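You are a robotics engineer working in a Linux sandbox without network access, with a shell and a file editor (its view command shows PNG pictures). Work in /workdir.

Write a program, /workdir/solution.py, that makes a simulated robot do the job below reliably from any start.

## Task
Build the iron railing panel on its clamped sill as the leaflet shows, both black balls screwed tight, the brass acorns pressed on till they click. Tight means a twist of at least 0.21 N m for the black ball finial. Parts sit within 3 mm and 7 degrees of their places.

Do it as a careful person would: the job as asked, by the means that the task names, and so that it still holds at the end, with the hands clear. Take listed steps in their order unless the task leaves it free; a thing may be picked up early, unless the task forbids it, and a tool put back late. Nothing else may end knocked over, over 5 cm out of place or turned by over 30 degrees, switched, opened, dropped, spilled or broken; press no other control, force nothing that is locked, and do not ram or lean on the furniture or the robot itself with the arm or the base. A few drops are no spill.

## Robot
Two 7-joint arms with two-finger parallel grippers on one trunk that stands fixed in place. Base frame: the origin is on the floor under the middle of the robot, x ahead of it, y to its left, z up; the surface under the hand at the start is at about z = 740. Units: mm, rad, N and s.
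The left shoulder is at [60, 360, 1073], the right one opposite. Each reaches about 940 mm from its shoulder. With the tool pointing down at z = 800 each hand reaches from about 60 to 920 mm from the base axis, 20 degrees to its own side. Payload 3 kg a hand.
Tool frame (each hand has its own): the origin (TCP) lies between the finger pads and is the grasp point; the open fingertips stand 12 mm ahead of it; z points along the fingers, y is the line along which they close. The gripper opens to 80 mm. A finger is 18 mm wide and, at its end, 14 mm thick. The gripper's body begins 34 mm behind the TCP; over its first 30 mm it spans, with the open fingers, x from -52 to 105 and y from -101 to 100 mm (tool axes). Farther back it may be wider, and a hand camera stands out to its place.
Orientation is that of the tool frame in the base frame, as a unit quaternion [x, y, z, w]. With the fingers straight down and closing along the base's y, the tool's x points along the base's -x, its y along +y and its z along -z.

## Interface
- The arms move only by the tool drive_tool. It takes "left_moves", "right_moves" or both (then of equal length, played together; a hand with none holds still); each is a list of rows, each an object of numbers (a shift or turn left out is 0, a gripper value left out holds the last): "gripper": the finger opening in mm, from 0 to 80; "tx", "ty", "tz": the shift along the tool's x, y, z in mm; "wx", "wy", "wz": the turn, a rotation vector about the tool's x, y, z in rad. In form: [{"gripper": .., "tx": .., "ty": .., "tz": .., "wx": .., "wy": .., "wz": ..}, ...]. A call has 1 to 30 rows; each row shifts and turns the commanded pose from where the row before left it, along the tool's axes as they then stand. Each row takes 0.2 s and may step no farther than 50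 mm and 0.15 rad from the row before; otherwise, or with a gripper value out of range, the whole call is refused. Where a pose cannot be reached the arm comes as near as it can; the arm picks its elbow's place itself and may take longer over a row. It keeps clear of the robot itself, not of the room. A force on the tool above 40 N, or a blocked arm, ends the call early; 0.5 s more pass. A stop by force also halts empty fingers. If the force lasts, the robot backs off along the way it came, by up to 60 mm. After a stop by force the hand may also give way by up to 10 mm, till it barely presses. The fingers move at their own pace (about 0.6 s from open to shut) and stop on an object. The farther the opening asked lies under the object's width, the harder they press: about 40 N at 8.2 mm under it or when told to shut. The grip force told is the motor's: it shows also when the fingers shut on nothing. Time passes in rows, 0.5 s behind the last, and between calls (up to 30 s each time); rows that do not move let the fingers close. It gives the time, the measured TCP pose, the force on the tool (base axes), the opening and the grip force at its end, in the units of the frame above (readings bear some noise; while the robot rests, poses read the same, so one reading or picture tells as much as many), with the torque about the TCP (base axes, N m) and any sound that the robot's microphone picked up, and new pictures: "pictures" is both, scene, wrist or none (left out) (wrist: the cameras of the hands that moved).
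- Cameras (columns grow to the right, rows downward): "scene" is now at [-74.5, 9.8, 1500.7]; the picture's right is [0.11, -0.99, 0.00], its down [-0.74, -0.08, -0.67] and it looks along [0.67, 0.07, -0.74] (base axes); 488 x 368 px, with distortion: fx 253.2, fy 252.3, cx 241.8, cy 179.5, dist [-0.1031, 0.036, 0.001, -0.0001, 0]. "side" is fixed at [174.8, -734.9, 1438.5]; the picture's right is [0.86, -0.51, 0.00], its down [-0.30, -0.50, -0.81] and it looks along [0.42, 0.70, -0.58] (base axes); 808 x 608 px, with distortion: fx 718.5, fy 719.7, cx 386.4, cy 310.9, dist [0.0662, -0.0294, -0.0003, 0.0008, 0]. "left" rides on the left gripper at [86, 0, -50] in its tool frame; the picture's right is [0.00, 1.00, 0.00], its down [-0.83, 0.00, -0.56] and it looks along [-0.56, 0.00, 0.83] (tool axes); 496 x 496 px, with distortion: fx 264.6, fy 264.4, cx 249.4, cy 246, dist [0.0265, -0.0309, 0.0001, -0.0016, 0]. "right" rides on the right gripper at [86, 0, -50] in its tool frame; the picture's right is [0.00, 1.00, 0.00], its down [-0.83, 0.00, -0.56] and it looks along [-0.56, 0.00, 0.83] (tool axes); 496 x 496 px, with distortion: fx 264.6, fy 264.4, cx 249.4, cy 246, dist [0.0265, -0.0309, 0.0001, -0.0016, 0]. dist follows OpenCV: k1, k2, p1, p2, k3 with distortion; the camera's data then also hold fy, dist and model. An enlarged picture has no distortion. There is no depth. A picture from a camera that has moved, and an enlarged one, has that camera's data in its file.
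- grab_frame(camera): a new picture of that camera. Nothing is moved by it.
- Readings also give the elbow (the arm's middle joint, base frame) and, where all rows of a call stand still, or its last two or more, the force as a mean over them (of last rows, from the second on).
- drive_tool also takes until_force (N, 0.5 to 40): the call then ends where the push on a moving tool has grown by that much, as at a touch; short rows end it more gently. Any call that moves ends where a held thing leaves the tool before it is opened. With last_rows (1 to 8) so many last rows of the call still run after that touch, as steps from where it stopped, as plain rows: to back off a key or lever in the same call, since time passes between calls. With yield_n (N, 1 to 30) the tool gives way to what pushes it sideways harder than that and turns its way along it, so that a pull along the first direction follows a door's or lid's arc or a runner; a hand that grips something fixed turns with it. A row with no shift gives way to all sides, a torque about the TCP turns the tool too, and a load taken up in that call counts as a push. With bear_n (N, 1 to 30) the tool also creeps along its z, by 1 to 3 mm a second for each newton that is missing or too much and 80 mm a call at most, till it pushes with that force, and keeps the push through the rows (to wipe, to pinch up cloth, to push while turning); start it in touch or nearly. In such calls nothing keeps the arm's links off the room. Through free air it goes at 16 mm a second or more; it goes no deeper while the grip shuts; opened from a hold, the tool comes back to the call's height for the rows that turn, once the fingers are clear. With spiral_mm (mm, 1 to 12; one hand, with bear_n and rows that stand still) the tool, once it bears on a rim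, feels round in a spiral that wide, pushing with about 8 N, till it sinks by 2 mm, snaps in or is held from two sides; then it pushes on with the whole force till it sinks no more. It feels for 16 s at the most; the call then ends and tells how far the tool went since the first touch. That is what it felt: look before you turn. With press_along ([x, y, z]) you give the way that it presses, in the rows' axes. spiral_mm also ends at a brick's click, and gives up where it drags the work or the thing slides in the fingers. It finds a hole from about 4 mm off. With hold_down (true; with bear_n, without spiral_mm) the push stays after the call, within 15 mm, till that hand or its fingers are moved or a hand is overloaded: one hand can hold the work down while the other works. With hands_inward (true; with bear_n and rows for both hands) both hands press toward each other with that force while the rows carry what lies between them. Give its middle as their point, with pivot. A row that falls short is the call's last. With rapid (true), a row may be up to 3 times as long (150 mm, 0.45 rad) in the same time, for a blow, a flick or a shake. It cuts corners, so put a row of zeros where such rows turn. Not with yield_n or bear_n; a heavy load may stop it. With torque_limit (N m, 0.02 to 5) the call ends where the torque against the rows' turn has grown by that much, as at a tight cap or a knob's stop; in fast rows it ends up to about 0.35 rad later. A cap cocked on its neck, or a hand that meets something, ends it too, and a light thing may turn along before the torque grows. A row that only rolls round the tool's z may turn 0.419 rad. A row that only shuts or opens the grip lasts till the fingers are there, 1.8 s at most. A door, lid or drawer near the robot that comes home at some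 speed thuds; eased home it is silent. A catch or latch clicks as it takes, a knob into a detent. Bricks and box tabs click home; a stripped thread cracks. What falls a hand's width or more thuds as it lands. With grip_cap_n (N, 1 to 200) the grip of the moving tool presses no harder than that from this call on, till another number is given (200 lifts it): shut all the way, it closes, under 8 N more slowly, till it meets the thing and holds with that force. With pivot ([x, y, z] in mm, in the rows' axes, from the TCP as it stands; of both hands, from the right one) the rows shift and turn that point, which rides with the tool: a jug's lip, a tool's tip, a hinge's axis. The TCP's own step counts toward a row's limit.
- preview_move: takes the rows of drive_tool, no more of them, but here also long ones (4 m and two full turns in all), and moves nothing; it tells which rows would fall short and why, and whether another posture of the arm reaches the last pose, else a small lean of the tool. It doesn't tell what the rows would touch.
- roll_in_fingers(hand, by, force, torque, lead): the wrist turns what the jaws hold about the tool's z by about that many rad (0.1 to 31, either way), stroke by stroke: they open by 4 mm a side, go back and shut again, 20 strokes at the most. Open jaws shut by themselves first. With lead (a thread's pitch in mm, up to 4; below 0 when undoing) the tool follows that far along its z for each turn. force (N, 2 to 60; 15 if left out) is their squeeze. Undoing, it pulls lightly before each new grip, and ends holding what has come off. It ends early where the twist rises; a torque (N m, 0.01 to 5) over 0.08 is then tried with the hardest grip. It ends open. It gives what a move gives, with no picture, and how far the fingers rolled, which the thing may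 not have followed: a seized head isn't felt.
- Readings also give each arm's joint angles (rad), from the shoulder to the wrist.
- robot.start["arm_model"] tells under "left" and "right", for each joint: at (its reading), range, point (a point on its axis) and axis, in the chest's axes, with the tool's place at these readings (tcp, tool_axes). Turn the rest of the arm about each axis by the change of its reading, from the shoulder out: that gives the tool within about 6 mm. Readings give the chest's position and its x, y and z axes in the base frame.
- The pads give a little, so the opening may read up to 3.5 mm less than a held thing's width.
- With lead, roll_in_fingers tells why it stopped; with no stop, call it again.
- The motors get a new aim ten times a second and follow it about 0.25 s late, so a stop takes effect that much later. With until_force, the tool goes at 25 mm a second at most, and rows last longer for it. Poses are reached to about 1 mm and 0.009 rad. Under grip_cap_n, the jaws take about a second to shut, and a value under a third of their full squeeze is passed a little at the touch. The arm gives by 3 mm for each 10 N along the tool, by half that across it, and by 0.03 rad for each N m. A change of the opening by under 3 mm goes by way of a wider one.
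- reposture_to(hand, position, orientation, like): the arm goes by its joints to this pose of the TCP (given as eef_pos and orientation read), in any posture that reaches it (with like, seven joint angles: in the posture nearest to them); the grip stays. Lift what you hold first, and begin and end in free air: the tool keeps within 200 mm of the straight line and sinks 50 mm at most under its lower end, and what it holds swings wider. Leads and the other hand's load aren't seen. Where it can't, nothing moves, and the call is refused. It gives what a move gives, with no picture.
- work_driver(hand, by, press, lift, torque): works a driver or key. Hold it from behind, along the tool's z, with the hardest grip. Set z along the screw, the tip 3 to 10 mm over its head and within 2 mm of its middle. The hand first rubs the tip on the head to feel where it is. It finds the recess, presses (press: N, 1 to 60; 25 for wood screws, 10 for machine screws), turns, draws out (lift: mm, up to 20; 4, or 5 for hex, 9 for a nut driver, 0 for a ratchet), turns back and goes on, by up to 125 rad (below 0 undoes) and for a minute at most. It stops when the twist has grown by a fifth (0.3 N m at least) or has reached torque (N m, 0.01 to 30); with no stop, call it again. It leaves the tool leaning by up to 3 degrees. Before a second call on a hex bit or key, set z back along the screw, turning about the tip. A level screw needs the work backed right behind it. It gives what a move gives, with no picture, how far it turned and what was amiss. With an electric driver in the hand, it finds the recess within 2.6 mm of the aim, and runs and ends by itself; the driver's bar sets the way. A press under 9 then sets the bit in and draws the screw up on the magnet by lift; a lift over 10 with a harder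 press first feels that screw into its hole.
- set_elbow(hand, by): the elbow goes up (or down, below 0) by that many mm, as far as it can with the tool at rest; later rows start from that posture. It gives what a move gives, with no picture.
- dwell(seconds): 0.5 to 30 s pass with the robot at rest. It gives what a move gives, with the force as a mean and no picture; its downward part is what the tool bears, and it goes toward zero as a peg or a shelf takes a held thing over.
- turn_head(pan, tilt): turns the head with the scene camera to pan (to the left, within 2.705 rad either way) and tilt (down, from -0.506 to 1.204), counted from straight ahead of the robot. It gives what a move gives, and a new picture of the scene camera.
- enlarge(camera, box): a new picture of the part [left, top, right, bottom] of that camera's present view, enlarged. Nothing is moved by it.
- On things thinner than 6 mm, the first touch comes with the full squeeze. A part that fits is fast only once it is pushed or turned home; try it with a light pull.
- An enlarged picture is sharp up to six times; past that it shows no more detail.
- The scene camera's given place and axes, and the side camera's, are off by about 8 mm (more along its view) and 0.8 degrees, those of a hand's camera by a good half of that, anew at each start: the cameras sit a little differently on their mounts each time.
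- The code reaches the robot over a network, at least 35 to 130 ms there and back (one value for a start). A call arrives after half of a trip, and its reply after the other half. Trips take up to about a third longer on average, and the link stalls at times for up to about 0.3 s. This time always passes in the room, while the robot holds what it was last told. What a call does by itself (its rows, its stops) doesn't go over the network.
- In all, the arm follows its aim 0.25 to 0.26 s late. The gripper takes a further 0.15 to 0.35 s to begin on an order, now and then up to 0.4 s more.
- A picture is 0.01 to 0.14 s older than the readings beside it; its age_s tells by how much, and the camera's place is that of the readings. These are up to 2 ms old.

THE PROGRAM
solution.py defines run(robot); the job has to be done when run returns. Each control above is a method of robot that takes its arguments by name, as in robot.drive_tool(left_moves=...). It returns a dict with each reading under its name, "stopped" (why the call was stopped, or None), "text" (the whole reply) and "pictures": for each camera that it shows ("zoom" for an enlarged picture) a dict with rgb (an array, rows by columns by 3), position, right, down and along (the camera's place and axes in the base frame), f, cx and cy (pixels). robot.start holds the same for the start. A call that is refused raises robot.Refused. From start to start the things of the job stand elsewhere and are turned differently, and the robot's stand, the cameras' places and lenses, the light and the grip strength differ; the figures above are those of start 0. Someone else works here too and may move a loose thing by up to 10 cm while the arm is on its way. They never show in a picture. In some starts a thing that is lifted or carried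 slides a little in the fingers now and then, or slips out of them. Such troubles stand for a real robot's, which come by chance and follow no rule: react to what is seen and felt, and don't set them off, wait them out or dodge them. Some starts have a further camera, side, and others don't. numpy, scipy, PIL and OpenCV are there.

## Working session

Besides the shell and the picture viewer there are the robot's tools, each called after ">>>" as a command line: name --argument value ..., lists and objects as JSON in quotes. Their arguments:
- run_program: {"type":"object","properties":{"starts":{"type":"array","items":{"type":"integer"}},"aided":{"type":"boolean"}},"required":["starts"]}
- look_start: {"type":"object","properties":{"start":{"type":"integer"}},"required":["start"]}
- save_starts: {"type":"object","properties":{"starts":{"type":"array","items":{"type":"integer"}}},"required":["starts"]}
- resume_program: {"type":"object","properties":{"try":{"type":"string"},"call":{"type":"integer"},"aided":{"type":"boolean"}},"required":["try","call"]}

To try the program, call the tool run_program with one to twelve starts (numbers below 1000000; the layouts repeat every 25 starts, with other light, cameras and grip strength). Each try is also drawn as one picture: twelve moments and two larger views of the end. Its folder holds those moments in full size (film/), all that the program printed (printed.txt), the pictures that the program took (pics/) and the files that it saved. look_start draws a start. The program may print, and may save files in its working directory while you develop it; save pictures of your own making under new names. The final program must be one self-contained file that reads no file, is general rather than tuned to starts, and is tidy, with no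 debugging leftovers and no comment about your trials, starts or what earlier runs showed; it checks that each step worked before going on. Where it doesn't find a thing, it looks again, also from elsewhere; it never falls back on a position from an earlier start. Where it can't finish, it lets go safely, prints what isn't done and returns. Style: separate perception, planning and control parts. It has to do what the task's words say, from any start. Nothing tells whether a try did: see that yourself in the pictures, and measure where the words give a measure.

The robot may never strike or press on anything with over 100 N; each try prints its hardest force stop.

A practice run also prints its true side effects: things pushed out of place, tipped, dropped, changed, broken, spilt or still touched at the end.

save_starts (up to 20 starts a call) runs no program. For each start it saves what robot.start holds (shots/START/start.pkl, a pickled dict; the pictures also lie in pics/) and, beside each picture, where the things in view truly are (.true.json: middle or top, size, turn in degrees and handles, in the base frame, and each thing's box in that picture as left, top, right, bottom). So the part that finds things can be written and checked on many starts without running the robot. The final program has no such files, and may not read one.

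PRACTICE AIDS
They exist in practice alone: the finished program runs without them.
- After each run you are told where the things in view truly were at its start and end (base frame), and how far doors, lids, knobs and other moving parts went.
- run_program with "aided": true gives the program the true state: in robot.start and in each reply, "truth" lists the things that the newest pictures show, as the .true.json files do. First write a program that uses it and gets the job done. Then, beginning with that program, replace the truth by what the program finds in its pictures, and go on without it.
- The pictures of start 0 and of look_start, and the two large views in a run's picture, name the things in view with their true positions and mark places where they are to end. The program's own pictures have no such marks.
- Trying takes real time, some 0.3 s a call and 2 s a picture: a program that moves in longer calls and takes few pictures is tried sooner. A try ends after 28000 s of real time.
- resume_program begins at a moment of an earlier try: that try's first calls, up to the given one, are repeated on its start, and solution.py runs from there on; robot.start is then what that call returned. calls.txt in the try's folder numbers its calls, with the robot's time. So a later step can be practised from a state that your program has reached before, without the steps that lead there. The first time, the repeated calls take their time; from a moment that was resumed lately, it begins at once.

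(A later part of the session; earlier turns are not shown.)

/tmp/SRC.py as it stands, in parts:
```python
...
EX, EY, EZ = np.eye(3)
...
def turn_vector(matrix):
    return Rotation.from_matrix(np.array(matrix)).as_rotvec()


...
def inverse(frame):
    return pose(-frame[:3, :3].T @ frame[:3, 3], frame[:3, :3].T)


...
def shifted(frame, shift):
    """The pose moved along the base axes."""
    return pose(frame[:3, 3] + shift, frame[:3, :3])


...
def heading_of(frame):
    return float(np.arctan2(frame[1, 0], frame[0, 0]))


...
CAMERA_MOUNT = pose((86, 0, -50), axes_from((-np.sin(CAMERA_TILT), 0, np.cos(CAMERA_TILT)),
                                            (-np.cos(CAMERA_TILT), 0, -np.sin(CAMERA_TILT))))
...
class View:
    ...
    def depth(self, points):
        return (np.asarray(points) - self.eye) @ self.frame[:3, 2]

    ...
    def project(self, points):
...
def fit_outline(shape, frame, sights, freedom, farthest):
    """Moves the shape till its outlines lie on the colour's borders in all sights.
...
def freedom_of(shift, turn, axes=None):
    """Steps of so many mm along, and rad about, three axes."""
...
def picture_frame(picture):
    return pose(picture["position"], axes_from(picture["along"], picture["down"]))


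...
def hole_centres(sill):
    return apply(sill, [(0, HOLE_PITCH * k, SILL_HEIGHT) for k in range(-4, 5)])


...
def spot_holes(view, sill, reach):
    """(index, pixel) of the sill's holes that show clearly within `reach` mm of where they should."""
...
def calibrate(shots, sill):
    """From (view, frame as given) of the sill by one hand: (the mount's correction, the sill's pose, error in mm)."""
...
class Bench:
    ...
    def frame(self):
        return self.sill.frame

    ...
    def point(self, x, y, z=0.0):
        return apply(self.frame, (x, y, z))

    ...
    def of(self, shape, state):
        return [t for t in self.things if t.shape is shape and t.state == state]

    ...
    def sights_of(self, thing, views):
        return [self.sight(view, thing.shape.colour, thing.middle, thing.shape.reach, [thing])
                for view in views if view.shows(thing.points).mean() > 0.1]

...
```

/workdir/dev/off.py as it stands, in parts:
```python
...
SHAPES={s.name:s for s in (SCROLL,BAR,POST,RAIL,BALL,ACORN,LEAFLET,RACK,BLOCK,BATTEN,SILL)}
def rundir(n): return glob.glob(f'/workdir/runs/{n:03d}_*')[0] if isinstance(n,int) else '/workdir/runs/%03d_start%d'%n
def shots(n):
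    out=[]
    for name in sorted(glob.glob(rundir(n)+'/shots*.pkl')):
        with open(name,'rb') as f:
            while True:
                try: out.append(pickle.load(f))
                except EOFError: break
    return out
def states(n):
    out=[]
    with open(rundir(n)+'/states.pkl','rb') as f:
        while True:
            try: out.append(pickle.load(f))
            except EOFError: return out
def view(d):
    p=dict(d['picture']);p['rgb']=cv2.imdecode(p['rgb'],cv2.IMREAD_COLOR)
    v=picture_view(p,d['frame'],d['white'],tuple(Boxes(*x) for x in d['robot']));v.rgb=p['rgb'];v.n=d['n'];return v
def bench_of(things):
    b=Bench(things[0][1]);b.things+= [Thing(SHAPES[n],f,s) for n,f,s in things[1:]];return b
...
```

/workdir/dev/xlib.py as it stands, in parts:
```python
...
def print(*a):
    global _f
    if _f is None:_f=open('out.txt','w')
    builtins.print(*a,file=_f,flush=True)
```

View /workdir/pics/m.png

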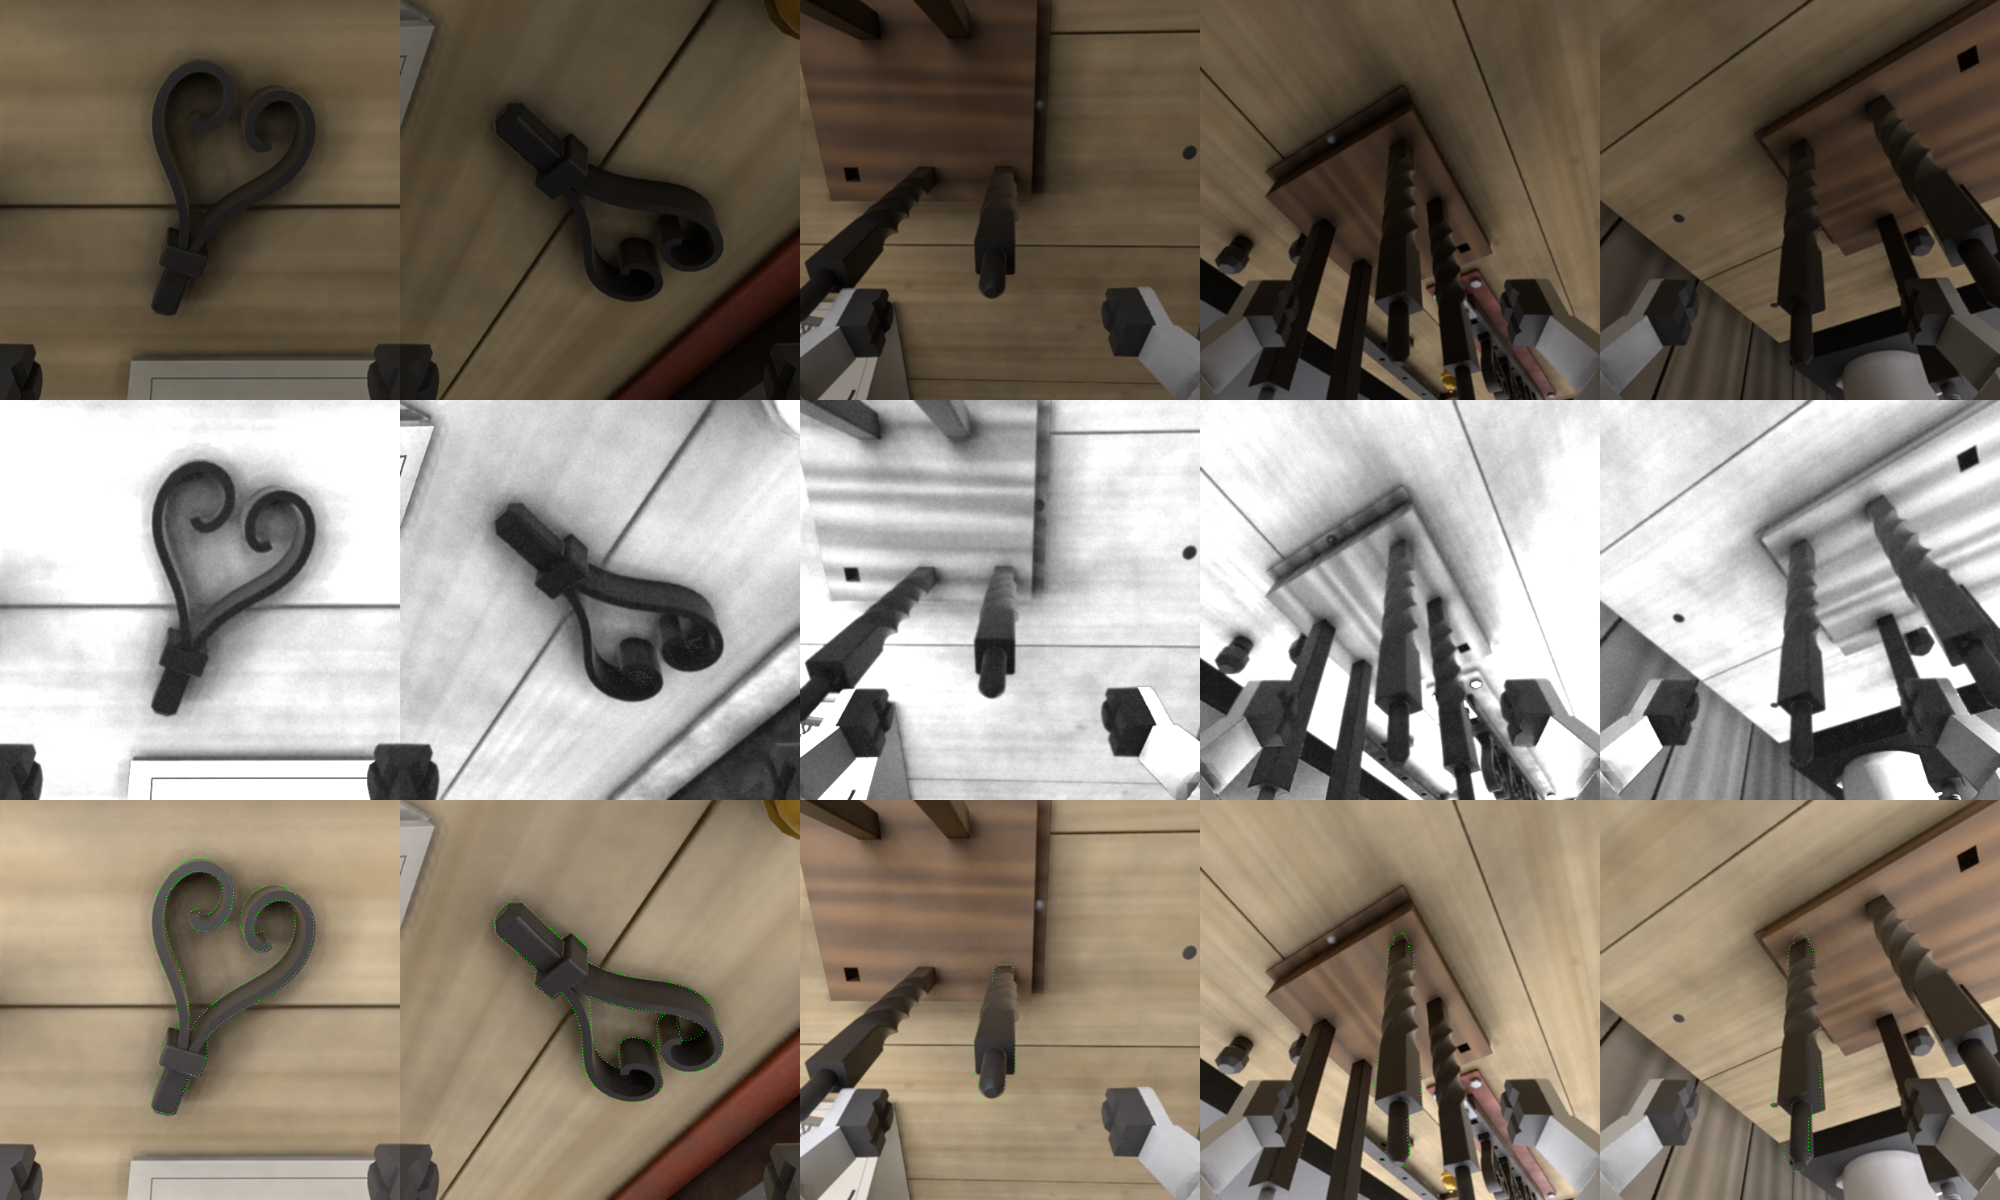

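```bash
cd /workdir; cat src/33_calibration.py; for d in runs/034_* runs/026_*; do echo $d; grep "^calibration" $d/out.txt | sed 's/array//g' | cut -c13-150; grep "^inspect bar" $d/out.txt | awk '{printf "%s ", $0}' | grep -o "\] [0-9.]* [0-9.]* \[" | tr -d '[]\n'; echo; done
```

```text
# ======================================================================
# Perception: the sill and the cameras' mounts
# ======================================================================

def picture_frame(picture):
    return pose(picture["position"], axes_from(picture["along"], picture["down"]))


def picture_view(picture, frame, white=(1, 1, 1), robot=None):
    lens = (picture["f"], picture.get("fy", picture["f"]), picture["cx"], picture["cy"])
    image = np.asarray(picture["rgb"], np.float32) / np.asarray(white, np.float32)
    return View(image, frame, lens, picture.get("dist", np.zeros(5)), robot=robot)


def table_colour(pixels):
    """The colour of the bare wood, which most of these pixels are to show, or None if they do not agree."""
    if len(pixels) < 150:
        return None
    hue = np.log((pixels[:, ::2] + 1) / (pixels[:, 1:2] + 1))
    wood = pixels[(np.abs(hue - np.median(hue, axis=0)) < 0.12).all(axis=1)]
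    if len(wood) < 0.35 * len(pixels):
        return None
    return np.median(wood[wood[:, 1] >= np.percentile(wood[:, 1], 30)], axis=0)


def hole_centres(sill):
    return apply(sill, [(0, HOLE_PITCH * k, SILL_HEIGHT) for k in range(-4, 5)])


def find_sill(view, centre, half, headings, pixel):
    """(score, pose) of the sill near `centre`, by its red plate, dark bar, holes and clamps."""
    flat = view.flattened(centre + EZ * SILL_HEIGHT, half, pixel)
    image = np.where(flat.valid[..., None], np.minimum(flat.image, 1.15), 1).astype(np.float32)
    holes = [slab(11, 11, SILL_HEIGHT, SILL_HEIGHT, (0, HOLE_PITCH * k)) for k in range(-4, 5)]
    layers = (([SILL_PLATE], (0.8, 0.42, 0.45)), (SILL.pieces[:1], (0.36, 0.4, 0.52)),
              (holes, (0.1, 0.1, 0.12)), (SILL.pieces[1:], (0.8, 0.92, 1.15)))
    best = (-1.0, None)
    for heading in headings:
        frame = pose(centre, rotation(EZ * heading))
        pixels = flat.project(apply(frame, SILL.points))
        corner = np.floor(pixels.min(axis=0) - 10 / pixel)
        width, height = (np.ceil(pixels.max(axis=0) + 10 / pixel) - corner).astype(int)
        if width >= flat.width or height >= flat.height:
            continue
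        canvas = np.ones((height * 3, width * 3, 3), np.float32)
        small = View(canvas[::3, ::3], flat.frame, flat.lens - np.r_[0, 0, corner])
        for pieces, colour in layers:
            small.paint(canvas, pieces, frame, colour, zoom=3)
        template = cv2.resize(canvas, (width, height), interpolation=cv2.INTER_AREA)
        _, score, _, spot = cv2.minMaxLoc(cv2.matchTemplate(sill_features(image), sill_features(template),
                                                            cv2.TM_CCOEFF_NORMED))
        if score > best[0]:
            best = (score, shifted(frame, np.r_[(spot - corner) * (pixel, -pixel), 0]))
    return best


def sill_features(image):
    r, g, b = np.moveaxis(image, -1, 0)
    return np.dstack([g, 2.5 * (r - g), b - g]).astype(np.float32)


def spot_holes(view, sill, reach):
    """(index, pixel) of the sill's holes that show clearly within `reach` mm of where they should."""
    pixel, rim = 0.4, 22
    steps = np.abs(np.arange(-rim, rim + 1)) * pixel
    template = np.clip((np.maximum(steps[:, None], steps[None]) - 5.5) / 0.8, -0.5, 0.5).astype(np.float32)
    heading = np.degrees(np.arctan2(sill[1, 0], sill[0, 0]))
    template = cv2.warpAffine(template, cv2.getRotationMatrix2D((rim, rim), heading, 1), template.shape,
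                              borderMode=cv2.BORDER_REPLICATE)
    found = []
    for index, centre in enumerate(hole_centres(sill)):
        if not view.shows(centre, 10 * view.scale(centre)):
            continue
        flat = view.flattened(centre, reach + rim * pixel, pixel)
        score = cv2.matchTemplate(np.log(flat.image[..., 1] + flat.image[..., 2] + 0.1), template,
                                  cv2.TM_CCOEFF_NORMED)
        row, column = np.unravel_index(score.argmax(), score.shape)
        if score[row, column] < 0.72 or min(row, column) < 1 or max(row, column) > len(score) - 2:
            continue
        shift = [at + 0.5 * (a - c) / (a - 2 * b + c) - (len(score) - 1) / 2
                 for at, (a, b, c) in ((column, score[row, column - 1:column + 2]), (row, score[row - 1:row + 2, column]))]
        found.append((index, view.project(centre + np.r_[shift[0], -shift[1], 0] * pixel)))
    return found


def calibrate(shots, sill):
    """From (view, frame as given) of the sill by one hand: (the mount's correction, the sill's pose, error in mm)."""
    def unpack(values):
        return pose(values[:3], rotation(values[3:6])), pose(sill[:3, 3] + values[6:9],
                                                             rotation(EZ * values[9]) @ sill[:3, :3])

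    def aim_views(values):
        mount, frame = unpack(values)
        for view, given in shots:
            view.frame = given @ mount
        return frame

    spread = np.array([5, 5, 5, 0.008, 0.008, 0.008, 20, 20, 5, 0.05])
    values = np.zeros(10)
    for reach in (16, 4):
        frame = aim_views(values)
        spotted = [spot_holes(view, frame, reach) for view, _ in shots]
        if sum(len(holes) >= 3 for holes in spotted) < 3:
            return None

        def misses(trial):
            centres = hole_centres(aim_views(trial))
            return np.concatenate([(view.project(centres[index]) - pixel) / view.scale(centres[index]) / 0.15
                                   for (view, _), holes in zip(shots, spotted) for index, pixel in holes]
                                  + [trial / spread])

        values = least_squares(misses, values, x_scale=spread, loss="soft_l1").x
        result = least_squares(misses, values, x_scale=spread, loss="cauchy", f_scale=2.0)
        values = result.x
    return (*unpack(values), 0.15 * float(np.percentile(np.abs(result.fun[:-10]), 75)))
runs/034_start506
right (([-1.79, -3.  ,  2.23]), ([-0.86, -0.01,  0.53]), ([564.89,  19.91, 739.95]), -1.819166733331583, 0.07199184877943215)
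left (([1.08, 1.33, 0.12]), ([ -3.87, -10.23,  -5.32]), ([564.87,  19.83, 740.27]), 0.9214163809401883, 0.13387682259001774)
 1.00 0.87  0.91 0.85  0.87 0.83 
runs/034_start585
right (([-8.08, -2.37, -2.03]), ([ 0.41,  4.93, -4.78]), ([514.9 ,  19.74, 740.53]), 1.938908297557962, 0.08570861556169831)
left (([-0.25,  1.58,  0.19]), ([ 0.68, -6.25,  0.21]), ([514.91,  19.54, 740.37]), 1.9995511970678312, 0.11721478413734696)
 0.79 0.78  0.80 0.86  0.88 0.86 
runs/034_start590
right (([-1.34,  3.17,  0.2 ]), ([ 2.29, -2.6 ,  8.1 ]), ([514.89, -30.07, 739.72]), 2.575234471660145, 0.06683042616414801)
left (([ 1.62, -1.95, -0.67]), ([-3.4 , -4.63, -1.46]), ([514.92, -30.33, 739.84]), 1.1637292992102068, 0.08639247750645877)
 1.00 0.91  1.00 0.91  0.88 0.91 
runs/034_start596
right (([-3.47,  2.27,  5.35]), ([ 8.23,  1.35, -1.1 ]), ([514.8 ,  69.74, 740.62]), 2.8933909078888824, 0.0710492443728882)
left (([ 0.9 ,  0.9 , -6.38]), ([  0.31,  -0.43, -11.84]), ([514.71,  69.83, 740.02]), 5.057739882602959, 0.06680180075313652)
 0.99 0.77  0.93 0.77  0.96 0.74 
runs/034_start597
right (([  0.61,  -2.66, -10.18]), ([ 6.52, -9.59,  2.59]), ([ 464.8 , -130.  ,  741.13]), -2.1438862486554076, 0.1444710365634162)
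left (([ 3.38,  4.92, -7.39]), ([-5.77, -6.03,  6.43]), ([ 465.26, -130.3 ,  739.1 ]), -3.6763371369723314, 0.08581010315328853)
 0.95 0.62  0.94 0.53  0.86 0.51 
runs/034_start69
right (([-2.62,  1.89,  1.69]), ([-2.16,  0.92,  2.37]), ([565.02, -30.26, 739.91]), 1.6219707458085557, 0.11447334116040306)
left (([-4.16,  1.73,  2.85]), ([14.42,  7.89, -3.76]), ([564.98, -30.52, 739.93]), -0.6370888599137435, 0.06799625054394161)
 0.84 0.87  0.89 0.90  0.91 0.94 
runs/034_start79
right (([ 0.42,  2.22, -0.87]), ([  3.86,  -1.83, -14.53]), ([565.11, -80.23, 739.75]), 0.2565550812665095, 0.10788759736197759)
left (([-2.04,  3.09,  2.76]), ([-0.42,  0.56,  1.46]), ([565.05, -80.34, 739.69]), 0.7491062282989137, 0.1260955549308264)
 1.00 0.90  0.91 0.82  0.91 0.88 
runs/034_start82
right (([-0.35,  1.69, -0.49]), ([ 3.14, -8.03, -0.74]), ([564.97, -29.89, 740.76]), -1.0868182913101534, 0.06718419324506428)
left (([-1.51,  1.46, -0.13]), ([ 1.6 , -2.22, -5.86]), ([565.14, -30.09, 740.07]), -0.5953615921003599, 0.10807002764458204)
 0.98 0.61  0.83 0.63  0.95 0.64 
runs/034_start86
right (([ 4.94,  5.68, -9.29]), ([ 1.17, -3.79, -4.86]), ([564.99,  19.97, 740.57]), -2.1240245271220015, 0.09897567837636441)
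left (([5.3 , 2.74, 5.01]), ([-12.54,   1.81,  -7.22]), ([565.09,  19.86, 739.37]), 1.598738369503731, 0.08880350521647339)
 0.85 0.67  0.91 0.62  0.84 0.62 
runs/034_start87
right (([ 0.23, -1.35,  0.5 ]), ([-6.84, -0.13,  1.87]), ([614.72,  69.88, 740.1 ]), -4.7810373603122045, 0.17625964240082206)
left (([2.56, 2.94, 5.39]), ([-1.62,  4.08,  9.96]), ([614.84,  69.78, 740.12]), -3.3719823338345485, 0.0734900656596291)
 1.00 0.85  1.00 0.83  0.89 0.80 
runs/034_start93
right (([ 0.82,  0.7 , -9.5 ]), ([-1.35, -1.63, -3.28]), ([564.75, 119.82, 740.92]), -0.716784959049288, 0.07881692765180087)
left (([ 0.5 ,  0.86, -7.5 ]), ([-1.69, -6.1 ,  6.93]), ([564.66, 119.47, 739.89]), -2.2319867296263203, 0.09427387723590967)
 0.97 0.83  0.90 0.82  1.00 0.85 
runs/034_start99
right (([ 7.69, -0.2 ,  5.13]), ([3.81, 0.99, 5.8 ]), ([514.98, -79.87, 740.51]), 0.6480330870812, 0.08734762763559102)
left (([-2.92,  1.76, -4.64]), ([ 2.18,  1.13, -5.52]), ([515.16, -80.06, 740.11]), -2.862803966785091, 0.10472023981005316)
 1.00 0.87  0.85 0.65  0.77 0.77 
runs/026_start51
right (([ 1.78,  0.12, -3.45]), ([2.19, 5.76, 0.48]), ([564.56, -30.32, 740.15]), 1.123794635311616, 0.08609013520687474)
left (([ 1.7 , -4.16, -0.64]), ([13.34,  6.52, -6.87]), ([564.41, -30.57, 741.15]), 2.247045759448635, 0.1093440480937352)
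 1.00 0.91  1.00 0.94  0.89 0.94 
runs/026_start52
right (([ 2.93, -2.15,  4.59]), ([-2.64, -2.03,  8.83]), ([514.72, -30.38, 740.22]), -1.5135068498155588, 0.11267863417021132)
left (([ 4.25, -2.26, -3.42]), ([ 2.91, -2.71, -4.95]), ([514.66, -30.36, 740.32]), 1.0425108935190244, 0.09885500549870821)
 1.00 0.92  1.00 0.87  0.79 0.91 
runs/026_start59
right (([ 1.93, -6.62, -1.93]), ([-6.19,  7.42, -2.6 ]), ([464.77, -30.24, 740.18]), -0.7874455003439791, 0.08215226089354619)
left (([-1.33,  2.97, -3.37]), ([2.65, 3.43, 6.12]), ([464.96, -30.37, 740.29]), 0.4270428124163314, 0.07026142839712918)
 0.92 0.92  0.89 0.91  0.91 0.92 
runs/026_start60
right (([-4.91, -2.22, -3.39]), ([-13.3 ,  -3.25,   4.27]), ([514.91,  19.9 , 740.26]), -1.5200358254988524, 0.10306719786749674)
left (([ 4.25,  2.02, -8.04]), ([-0.63, -7.35,  9.14]), ([514.82,  19.59, 740.09]), -2.6123896648557956, 0.0760931885096323)
 0.94 0.84  0.99 0.85  1.00 0.87 
runs/026_start63
right (([-1.5 ,  3.64,  8.9 ]), ([-6.28,  3.01, -3.41]), ([564.7 , -80.12, 740.18]), -6.551380196546401, 0.10129763532363141)
left (([2.64, 0.91, 4.03]), ([ 0.98,  2.4 , -1.56]), ([564.95, -80.4 , 740.07]), 1.1310528051058109, 0.08688322703036859)
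 1.00 0.88  1.00 0.89  0.90 0.91 
runs/026_start64
right (([-1.73,  3.17, -5.26]), ([-8.1 ,  0.16,  0.51]), ([614.77,  19.79, 740.36]), -1.489024398542729, 0.07880334318313464)
left (([-6.09,  2.22,  5.18]), ([-0.15,  0.05, -6.31]), ([614.82,  19.62, 740.46]), -0.2758425117687656, 0.0524433596600143)
 1.00 0.94  0.91 0.92  0.89 0.91 
runs/026_start65
right (([ 0.55, -2.04, 15.22]), ([-0.47,  2.06,  4.05]), ([514.96, -30.26, 738.9 ]), -0.8559977772173271, 0.1031567541228593)
left (([-1.37,  1.54,  5.73]), ([ 6.43, -2.52, -1.84]), ([514.94, -30.27, 740.39]), 2.963010931444856, 0.05214678417172501)
 1.00 0.95  1.00 0.91  0.62 0.90 
runs/026_start66
right (([-2.54,  1.42,  3.44]), ([ 6.78, -8.57, -1.07]), ([614.87,  20.16, 740.46]), -2.8000653966455844, 0.07101857531427082)
left (([ 0.22,  1.33, -2.23]), ([ -1.55, -10.02,  -1.33]), ([615.03,  19.95, 740.  ]), 0.6495944297050966, 0.0769272563549266)

runs/026_start67
right (([ 0.34, -0.61,  2.83]), ([  4.41, -10.32,  -0.82]), ([464.81,  69.91, 740.28]), 0.43148795118736816, 0.08935384143831836)
left (([-1.66,  2.3 , 12.98]), ([-1.33, -8.65,  5.73]), ([464.9 ,  69.63, 740.85]), -1.1842020401543014, 0.10081448507366511)
 1.00 0.90  0.81 0.90  0.82 0.90 
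runs/026_start69
right (([-2.65,  0.86,  2.38]), ([-5.17,  0.75,  2.69]), ([565.24, -30.32, 739.31]), 1.7120934840545488, 0.10112213179954001)
right (([-2.2 ,  1.8 ,  1.27]), ([-3.63, -0.3 ,  2.81]), ([565.1 , -30.3 , 740.34]), 1.1165699623515049, 0.09275814737862728)
right (([-2.45,  0.98,  2.12]), ([-4.89,  1.07,  2.06]), ([565.  , -30.39, 739.46]), 2.0757400323866255, 0.08313809335726914)

runs/026_start70
right (([ 1.04,  1.13, -1.32]), ([-7.67,  1.32,  3.19]), ([565.06, -79.99, 740.19]), -4.843164915870009, 0.08174479142753599)
left (([-0.6 , -1.58,  8.1 ]), ([ 0.62,  2.48, -0.99]), ([565.13, -80.22, 739.96]), -8.104154270330824, 0.10791465346952835)
 1.00 0.83  0.85 0.67  0.86 0.86 
runs/026_start71
right (([-0.46,  3.23, -0.46]), ([11.63,  3.82,  8.9 ]), ([514.78,  69.82, 740.46]), -1.7091319282567072, 0.1038761784584672)
left (([0.59, 0.67, 6.66]), ([-10.23,   5.6 ,  -0.34]), ([514.72,  69.73, 740.27]), -0.6180273128985717, 0.05710561279342674)
 1.00 0.84  0.95 0.86  0.89 0.90 
```

```bash
cd /workdir/dev; cat > t45.py <<'E'
from t23 import *
import re
def calib_views(S,side):
    out=[]
    for d in S[:24]:
        if d['name']==side and np.allclose(d['frame'][:3,:3],picture_frame(d['picture'])[:3,:3],atol=1e-6): out.append(d)
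    return out
if __name__=='__main__':
  for key in ((34,597),(34,82),(34,86),(34,590)):
    S=shots(key);O=open(rundir(key)+'/out.txt').read()
    st=states(key)[0];b=bench_of(st['things']);mount=st['mounts']['left'];off=np.mean(states(key)[-1]['offsets']['left'],axis=0)
    print(key,'offset',off,'sd',np.std(states(key)[-1]['offsets']['left'],axis=0),'mount',mount[:3,3],turn_vector(mount[:3,:3])*1e3)
    obs=[]
    for k,m in enumerate(re.finditer(r'inspect (bar|post) \[([\d, ]+)\]',O)):
        for n in eval('['+m.group(2)+']'):
            d=S[n]
            if d['name']!='left': continue
            v=view(d);B=bench_of(d['things'])
            p=min(B.of(SHAPES[m.group(1)],'loose'),key=lambda t:np.linalg.norm(v.project(t.middle)-(248,248)))
            f=fit_outline(p.shape,p.frame,B.sights_of(p,[v]),freedom_of((3,3,0.0),0,v.frame[:3,:3]),4.0)
            sh=f.frame[:3,3]-p.frame[:3,3]
            given=shifted(picture_frame(d['picture']),-off)
            print('   ',k,n,'%.2f'%f.match,'shift cam',v.frame[:3,:3].T@sh,'dist %.0f'%v.depth(p.middle),'head %.1f'%np.arctan2(v.frame[1,2],v.frame[0,2]),'told-tool',(picture_frame(d['picture'])@inverse(CAMERA_MOUNT))[:3,3]-d['tools']['left'][:3,3]-off,turn_vector((picture_frame(d['picture'])@inverse(CAMERA_MOUNT))[:3,:3]@d['tools']['left'][:3,:3].T)*1e3)
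E
python3 t45.py
```

```text
(34, 597) offset [-0.43  0.16  0.06] sd [0.26 0.26 0.21] mount [ 3.38  4.92 -7.39] [-5.77 -6.03  6.43]
    0 61 0.88 shift cam [ 0.94 -1.41  0.  ] dist 158 head -0.5 told-tool [ 0.1  -0.22  0.24] [ 0.4  -1.49 -0.44]
    0 62 0.97 shift cam [ 1.02 -1.3  -0.  ] dist 158 head 1.0 told-tool [ 0.16 -0.55  0.06] [ 0.72 -1.41  0.61]
    0 63 0.95 shift cam [-0.05 -1.22  0.  ] dist 207 head 3.1 told-tool [ 0.77  0.06 -0.27] [-0.13 -0.25 -2.14]
    1 69 0.85 shift cam [ 0.6  -0.88  0.  ] dist 158 head -0.5 told-tool [-0.5   0.07 -0.12] [ 2.23 -0.02 -1.23]
    1 70 0.94 shift cam [ 1.42 -1.3   0.  ] dist 158 head -2.1 told-tool [ 0.3   0.55 -0.13] [ 0.45 -0.68 -1.33]
    1 71 0.97 shift cam [-0.15 -1.44 -0.  ] dist 158 head 1.0 told-tool [-0.2  -0.71 -0.02] [ 0.57 -1.07 -1.58]
    2 82 0.94 shift cam [ 0.31 -1.77 -0.  ] dist 162 head -0.1 told-tool [-0.1  -0.25  0.07] [ 0.34 -1.35  0.36]
    2 83 0.89 shift cam [ 0.58 -1.34  0.  ] dist 158 head -2.1 told-tool [ 0.5   0.39 -0.05] [ 0.24 -1.98 -0.85]
    2 84 0.94 shift cam [ 1.34 -1.24 -0.  ] dist 157 head 2.6 told-tool [ 0.48 -0.28 -0.02] [ 1.13 -2.08 -1.47]
(34, 82) offset [ 0.11 -0.21  0.06] sd [0.2  0.19 0.16] mount [-1.51  1.46 -0.13] [ 1.6  -2.22 -5.86]
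    0 49 0.98 shift cam [-0.02 -1.22 -0.  ] dist 150 head -1.1 told-tool [-0.06 -0.03  0.01] [ 1.37 -1.23 -0.67]
    0 50 0.94 shift cam [ 0.49 -1.24  0.  ] dist 150 head 1.0 told-tool [-0.31 -0.33  0.14] [ 2.23 -1.66 -0.1 ]
    0 51 0.88 shift cam [ 0.67 -0.65  0.  ] dist 150 head -2.6 told-tool [ 0.24 -0.15 -0.26] [ 1.29 -0.09  0.68]
    1 57 0.89 shift cam [ 0.02 -1.13  0.  ] dist 150 head -0.5 told-tool [-0.17  0.2  -0.23] [ 0.69 -1.24  1.73]
    1 58 0.95 shift cam [ 0.68 -0.92 -0.  ] dist 201 head 2.6 told-tool [ 0.1  -0.08  0.22] [ 0.57 -1.1   0.3 ]
    1 59 0.95 shift cam [ 0.68 -1.18  0.  ] dist 150 head -2.1 told-tool [ 0.38 -0.2  -0.07] [ 1.44 -0.45 -0.01]
    2 65 0.86 shift cam [ 0.26 -1.31 -0.  ] dist 150 head 0.5 told-tool [ 0.25 -0.16 -0.01] [ 1.28 -0.33  0.56]
    2 66 0.98 shift cam [-0.14 -0.98  0.  ] dist 150 head -1.6 told-tool [ 0.16  0.14 -0.17] [-0.03 -1.22  0.99]
    2 67 0.98 shift cam [ 0.8  -0.87 -0.  ] dist 200 head 2.6 told-tool [ 0.35 -0.22 -0.04] [ 0.92 -1.38  1.96]
    3 73 0.81 shift cam [ 0.03 -0.52  0.  ] dist 151 head -0.5 told-tool [-0.25 -0.05  0.04] [0.49 0.87 1.03]
    3 74 0.82 shift cam [ 0.23 -0.99 -0.  ] dist 150 head 1.0 told-tool [-0.08 -0.18  0.17] [ 0.35 -1.35  0.56]
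    3 75 0.98 shift cam [ 0.51 -0.84 -0.  ] dist 150 head -2.1 told-tool [ 0.02 -0.13  0.18] [ 0.94 -0.49 -0.25]
    4 81 0.79 shift cam [ 0.16 -0.66  0.  ] dist 150 head 0.0 told-tool [-0.13 -0.07  0.25] [ 1.21 -0.09  0.25]
    4 82 0.96 shift cam [ 0.59 -1.15  0.  ] dist 150 head -2.1 told-tool [-0.14  0.09 -0.25] [ 0.86 -0.62  0.23]
(34, 86) offset [0.11 0.39 0.13] sd [0.2  0.21 0.2 ] mount [5.3  2.74 5.01] [-12.54   1.81  -7.22]
    0 61 0.90 shift cam [-0.36 -1.03 -0.  ] dist 145 head -0.5 told-tool [-0.1   0.07  0.26] [ 1.92 -0.51 -0.2 ]
    0 62 0.96 shift cam [ 0.88 -1.3   0.  ] dist 196 head 2.6 told-tool [ 0.31 -0.35  0.1 ] [ 1.38 -0.5   0.38]
    0 63 0.94 shift cam [-0.22 -1.76 -0.  ] dist 145 head 1.0 told-tool [-0.2  -0.49  0.1 ] [ 1.62 -0.55  0.32]
    1 69 0.88 shift cam [-0.3  -1.34  0.  ] dist 145 head -0.5 told-tool [-0.19  0.11  0.01] [ 1.05 -1.34 -0.8 ]
    1 70 0.94 shift cam [ 1.05 -0.99 -0.  ] dist 195 head 2.6 told-tool [-0.08 -0.26 -0.14] [ 1.09 -1.47  0.56]
    1 71 0.96 shift cam [ 0.25 -1.49 -0.  ] dist 145 head -2.1 told-tool [ 0.28  0.24 -0.29] [ 1.69 -0.01 -1.55]
    2 77 0.93 shift cam [ 0.07 -1.8  -0.  ] dist 145 head 0.0 told-tool [-0.19  0.08 -0.02] [ 1.45 -0.83 -0.73]
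    2 78 0.92 shift cam [-0.23 -1.22  0.  ] dist 145 head -2.1 told-tool [-0.32  0.01 -0.14] [ 1.13 -0.81 -0.44]
    2 79 0.95 shift cam [ 1.27 -1.3   0.  ] dist 145 head 1.6 told-tool [-0.28 -0.35  0.34] [ 2.21 -0.85  0.19]
    3 85 0.78 shift cam [ 0.55 -0.73  0.  ] dist 145 head -0.5 told-tool [0.18 0.2  0.03] [ 0.9  -1.02  0.33]
    3 86 0.94 shift cam [ 0.13 -0.99 -0.  ] dist 145 head 1.0 told-tool [-0.07 -0.45  0.36] [ 0.91 -1.26 -0.69]
    3 87 0.99 shift cam [ 0.56 -0.97 -0.  ] dist 145 head -2.1 told-tool [ 0.52 -0.08 -0.12] [ 2.55 -1.65 -0.53]
    4 93 0.81 shift cam [ 0.16 -0.61 -0.  ] dist 145 head 0.0 told-tool [ 0.15 -0.11  0.26] [ 0.87 -1.02  0.01]
    4 94 0.99 shift cam [ 0.28 -1.12  0.  ] dist 145 head -2.1 told-tool [-0.1   0.2   0.24] [-0.15 -0.5  -0.13]
(34, 590) offset [-0.38  0.16  0.07] sd [0.22 0.19 0.19] mount [ 1.62 -1.95 -0.67] [-3.4  -4.63 -1.46]
    0 59 0.90 shift cam [-0.22 -0.25 -0.  ] dist 151 head -0.5 told-tool [-0.03 -0.2   0.27] [ 0.44 -0.51 -1.43]
    0 60 0.96 shift cam [ 0.14 -0.5   0.  ] dist 151 head 1.0 told-tool [-0.28 -0.32  0.12] [ 0.82  1.31 -1.41]
    1 66 0.89 shift cam [-0.21 -0.47  0.  ] dist 151 head -0.5 told-tool [ 0.09 -0.03  0.  ] [ 0.15  0.35 -0.05]
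    1 67 0.98 shift cam [ 0.28 -0.63 -0.  ] dist 152 head 1.0 told-tool [ 0.1  -0.39 -0.19] [ 2.17  0.06 -0.11]
    2 73 0.93 shift cam [ 0.11 -0.89  0.  ] dist 151 head -0.0 told-tool [ 0.2  -0.16 -0.13] [-0.58 -0.98  1.01]
    2 74 0.95 shift cam [-0.54 -0.26 -0.  ] dist 151 head -2.1 told-tool [0.16 0.06 0.14] [-0.4  -0.5   0.18]
    3 80 0.85 shift cam [ 0.03 -0.48  0.  ] dist 151 head -0.5 told-tool [-0.18 -0.13 -0.05] [ 1.   -0.94 -0.6 ]
    3 81 1.00 shift cam [-0.19 -0.59 -0.  ] dist 151 head -2.1 told-tool [ 0.21 -0.12 -0.25] [-0.19 -0.21 -0.04]
    4 87 0.82 shift cam [ 0.2  -0.51  0.  ] dist 151 head -0.0 told-tool [-0.1  -0.02 -0.12] [ 0.6  -1.61  0.73]
    4 88 0.98 shift cam [-0.29 -0.34  0.  ] dist 151 head -2.1 told-tool [ 0.16  0.15 -0.01] [-0.74 -2.1   0.55]
```

```bash
cd /workdir/dev; cat > t46.py <<'E'
from t45 import *
def bar_resid(key,S,O,mount,off,level):
    R=[]
    for k,m in enumerate(re.finditer(r'inspect (bar) \[([\d, ]+)\]',O)):
        vs=[]
        for n in eval('['+m.group(2)+']'):
            d=S[n]
            if d['name']!='left': continue
            v=view(d);v.frame=shifted(picture_frame(d['picture']),-off)@mount;B=bench_of(d['things']);vs.append(v)
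        if not vs: continue
        p=min(B.of(SHAPES[m.group(1)],'loose'),key=lambda t:np.linalg.norm(v.project(t.middle)-(248,248)))
        p.frame=shifted(p.frame,EZ*(level-B.level))
        f=fit_outline(p.shape,p.frame,B.sights_of(p,vs),freedom_of((3,3,0),0),4.0)
        g=fit_outline(p.shape,p.frame,B.sights_of(p,vs),freedom_of((3,3,3),0),4.0)
        R.append((f.match,g.match,g.frame[2,3]-p.frame[2,3]))
    return np.mean(R,axis=0)
for key in [(34,s) for s in (597,82,86,590,99,596,93,585)]:
    S=shots(key);O=open(rundir(key)+'/out.txt').read()
    st=states(key)[0];b=bench_of(st['things']);off=np.mean(states(key)[-1]['offsets']['left'],axis=0)
    C=calib_views(S,'left')
    def cal(D):
        return calibrate([(view(d),shifted(picture_frame(d['picture']),-off)) for d in D],b.frame)
    r=cal(C)
    extra=[]
    for d in S[17:62]:
        if d['name']=='left':
            v=view(d);h=spot_holes(v,b.frame,4)
            if len(h)>=2 and min(v.depth(hole_centres(b.frame)[k]) for k,_ in h)<200: extra.append(d)
    r2=cal(C+extra)
    print(key,len(C),[int(view(d).depth(b.point(0,0,28))) for d in C],len(extra))
    print('   as run',bar_resid(key,S,O,st['mounts']['left'],off,b.level))
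    for q in (r,r2): print('   ',q[0][:3,3],turn_vector(q[0][:3,:3])*1e3,q[1][:3,3],'%.1f'%(heading_of(q[1])*1e3),'%.2f'%q[2],'bars',bar_resid(key,S,O,q[0],off,q[1][2,3]),flush=True)
E
python3 t46.py
```

```text
(34, 597) 4 [341, 214, 251, 220] 0
   as run [ 0.55  0.7  -2.02]
    [ 3.37  4.92 -7.38] [-5.78 -6.03  6.44] [ 465.15 -130.13  739.  ] -3.7 0.09 bars [ 0.66  0.7  -0.91]
    [ 3.37  4.92 -7.38] [-5.78 -6.03  6.44] [ 465.15 -130.13  739.  ] -3.7 0.09 bars [ 0.66  0.7  -0.91]
(34, 82) 4 [340, 211, 251, 220] 2
   as run [ 0.64  0.77 -1.12]
    [-1.51  1.46 -0.13] [ 1.6  -2.22 -5.86] [565.21 -30.14 740.15] -0.6 0.11 bars [ 0.68  0.77 -0.86]
    [-1.68  1.47 -0.13] [ 1.68 -1.71 -5.55] [565.19 -30.14 740.15] -0.9 0.13 bars [ 0.74  0.85 -0.82]
(34, 86) 4 [341, 215, 249, 217] 4
   as run [ 0.64  0.88 -1.58]
    [5.3  2.74 5.01] [-12.54   1.81  -7.22] [565.05  19.9  739.39] 1.6 0.09 bars [ 0.72  0.88 -1.01]
    [5.02 2.91 4.77] [-12.01   2.72  -6.82] [564.98  19.89 739.46] 1.3 0.11 bars [ 0.81  0.93 -0.75]
(34, 590) 4 [340, 209, 249, 219] 3
   as run [ 0.9   0.93 -0.52]
    [ 1.62 -1.95 -0.67] [-3.4  -4.63 -1.47] [514.89 -30.39 739.72] 1.2 0.09 bars [ 0.91  0.93 -0.46]
    [ 1.53 -1.76 -1.2 ] [-3.11 -4.29  0.1 ] [514.86 -30.33 740.19] -0.4 0.13 bars [ 0.92  0.94 -0.44]
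(34, 99) 4 [340, 210, 251, 220] 1
   as run [ 0.76  0.85 -0.87]
    [-2.92  1.76 -4.64] [ 2.18  1.13 -5.53] [515.18 -80.09 740.11] -2.9 0.10 bars [ 0.79  0.85 -0.68]
    [-3.04  1.68 -4.63] [ 1.92  1.49 -7.02] [515.16 -80.11 740.13] -1.4 0.13 bars [ 0.79  0.85 -0.75]
(34, 596) 4 [340, 210, 249, 220] 9
   as run [ 0.76  0.93 -1.05]
    [ 0.9   0.9  -6.38] [  0.31  -0.43 -11.85] [514.63  69.81 740.13] 5.1 0.07 bars [ 0.81  0.93 -0.86]
    [ 0.93  0.75 -6.39] [-0.15 -0.67 -8.8 ] [514.63  69.83 740.16] 1.9 0.13 bars [ 0.77  0.93 -0.98]
(34, 93) 4 [340, 211, 251, 221] 9
   as run [ 0.84  0.92 -0.78]
    [ 0.5   0.86 -7.5 ] [-1.69 -6.1   6.94] [564.74 119.41 739.96] -2.2 0.09 bars [ 0.91  0.92 -0.34]
    [ 0.34  0.75 -7.45] [-1.94 -5.58  5.49] [564.7  119.49 740.09] -0.6 0.13 bars [ 0.88  0.92 -0.55]
(34, 585) 4 [340, 210, 251, 220] 8
   as run [ 0.84  0.91 -0.71]
    [-0.25  1.58  0.2 ] [ 0.68 -6.25  0.21] [514.85  19.52 740.43] 2.0 0.12 bars [ 0.84  0.91 -0.68]
    [-0.2   1.64  0.17] [ 1.02 -6.99  2.43] [514.82  19.53 740.45] -0.6 0.18 bars [ 0.85  0.91 -0.65]
```

```bash
cd /workdir; ls; wc -l src/*; ls runs | tail -20; cat dev/build.sh; cat dev/e6.py
```

```text
dev
pics
runs
shots
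solution.py
src
start0
summ.py
    13 src/00_head.py
   161 src/10_geometry.py
   219 src/20_drawings.py
   332 src/30_views.py
   115 src/33_calibration.py
   261 src/36_bench.py
    93 src/40_kinematics.py
   233 src/45_planner.py
   340 src/47_grasps.py
   153 src/50_control.py
    81 src/55_mover.py
   281 src/60_eyes.py
   120 src/70_setup.py
   308 src/75_hands.py
   301 src/80_job.py
  3011 total
026_start65
026_start66
026_start67
026_start69
026_start70
026_start71
032_start70
033_start70
034_start506
034_start585
034_start590
034_start596
034_start597
034_start69
034_start79
034_start82
034_start86
034_start87
034_start93
034_start99
#!/bin/bash
# usage: build.sh [extra dev files]  -> solution.py (development build)
cd /workdir
{ for f in src/[0-9]*.py; do cat $f; printf '\n\n'; done; cat dev/dbg.py; for f in "$@"; do cat dev/$f; done; } > solution.py
python3 -m py_compile solution.py && rm -rf __pycache__
_run=run
def run(robot):
    try: _run(robot)
    except Exception: log(traceback.format_exc())
    log('time',time.time()-_t0,time.process_time())
```

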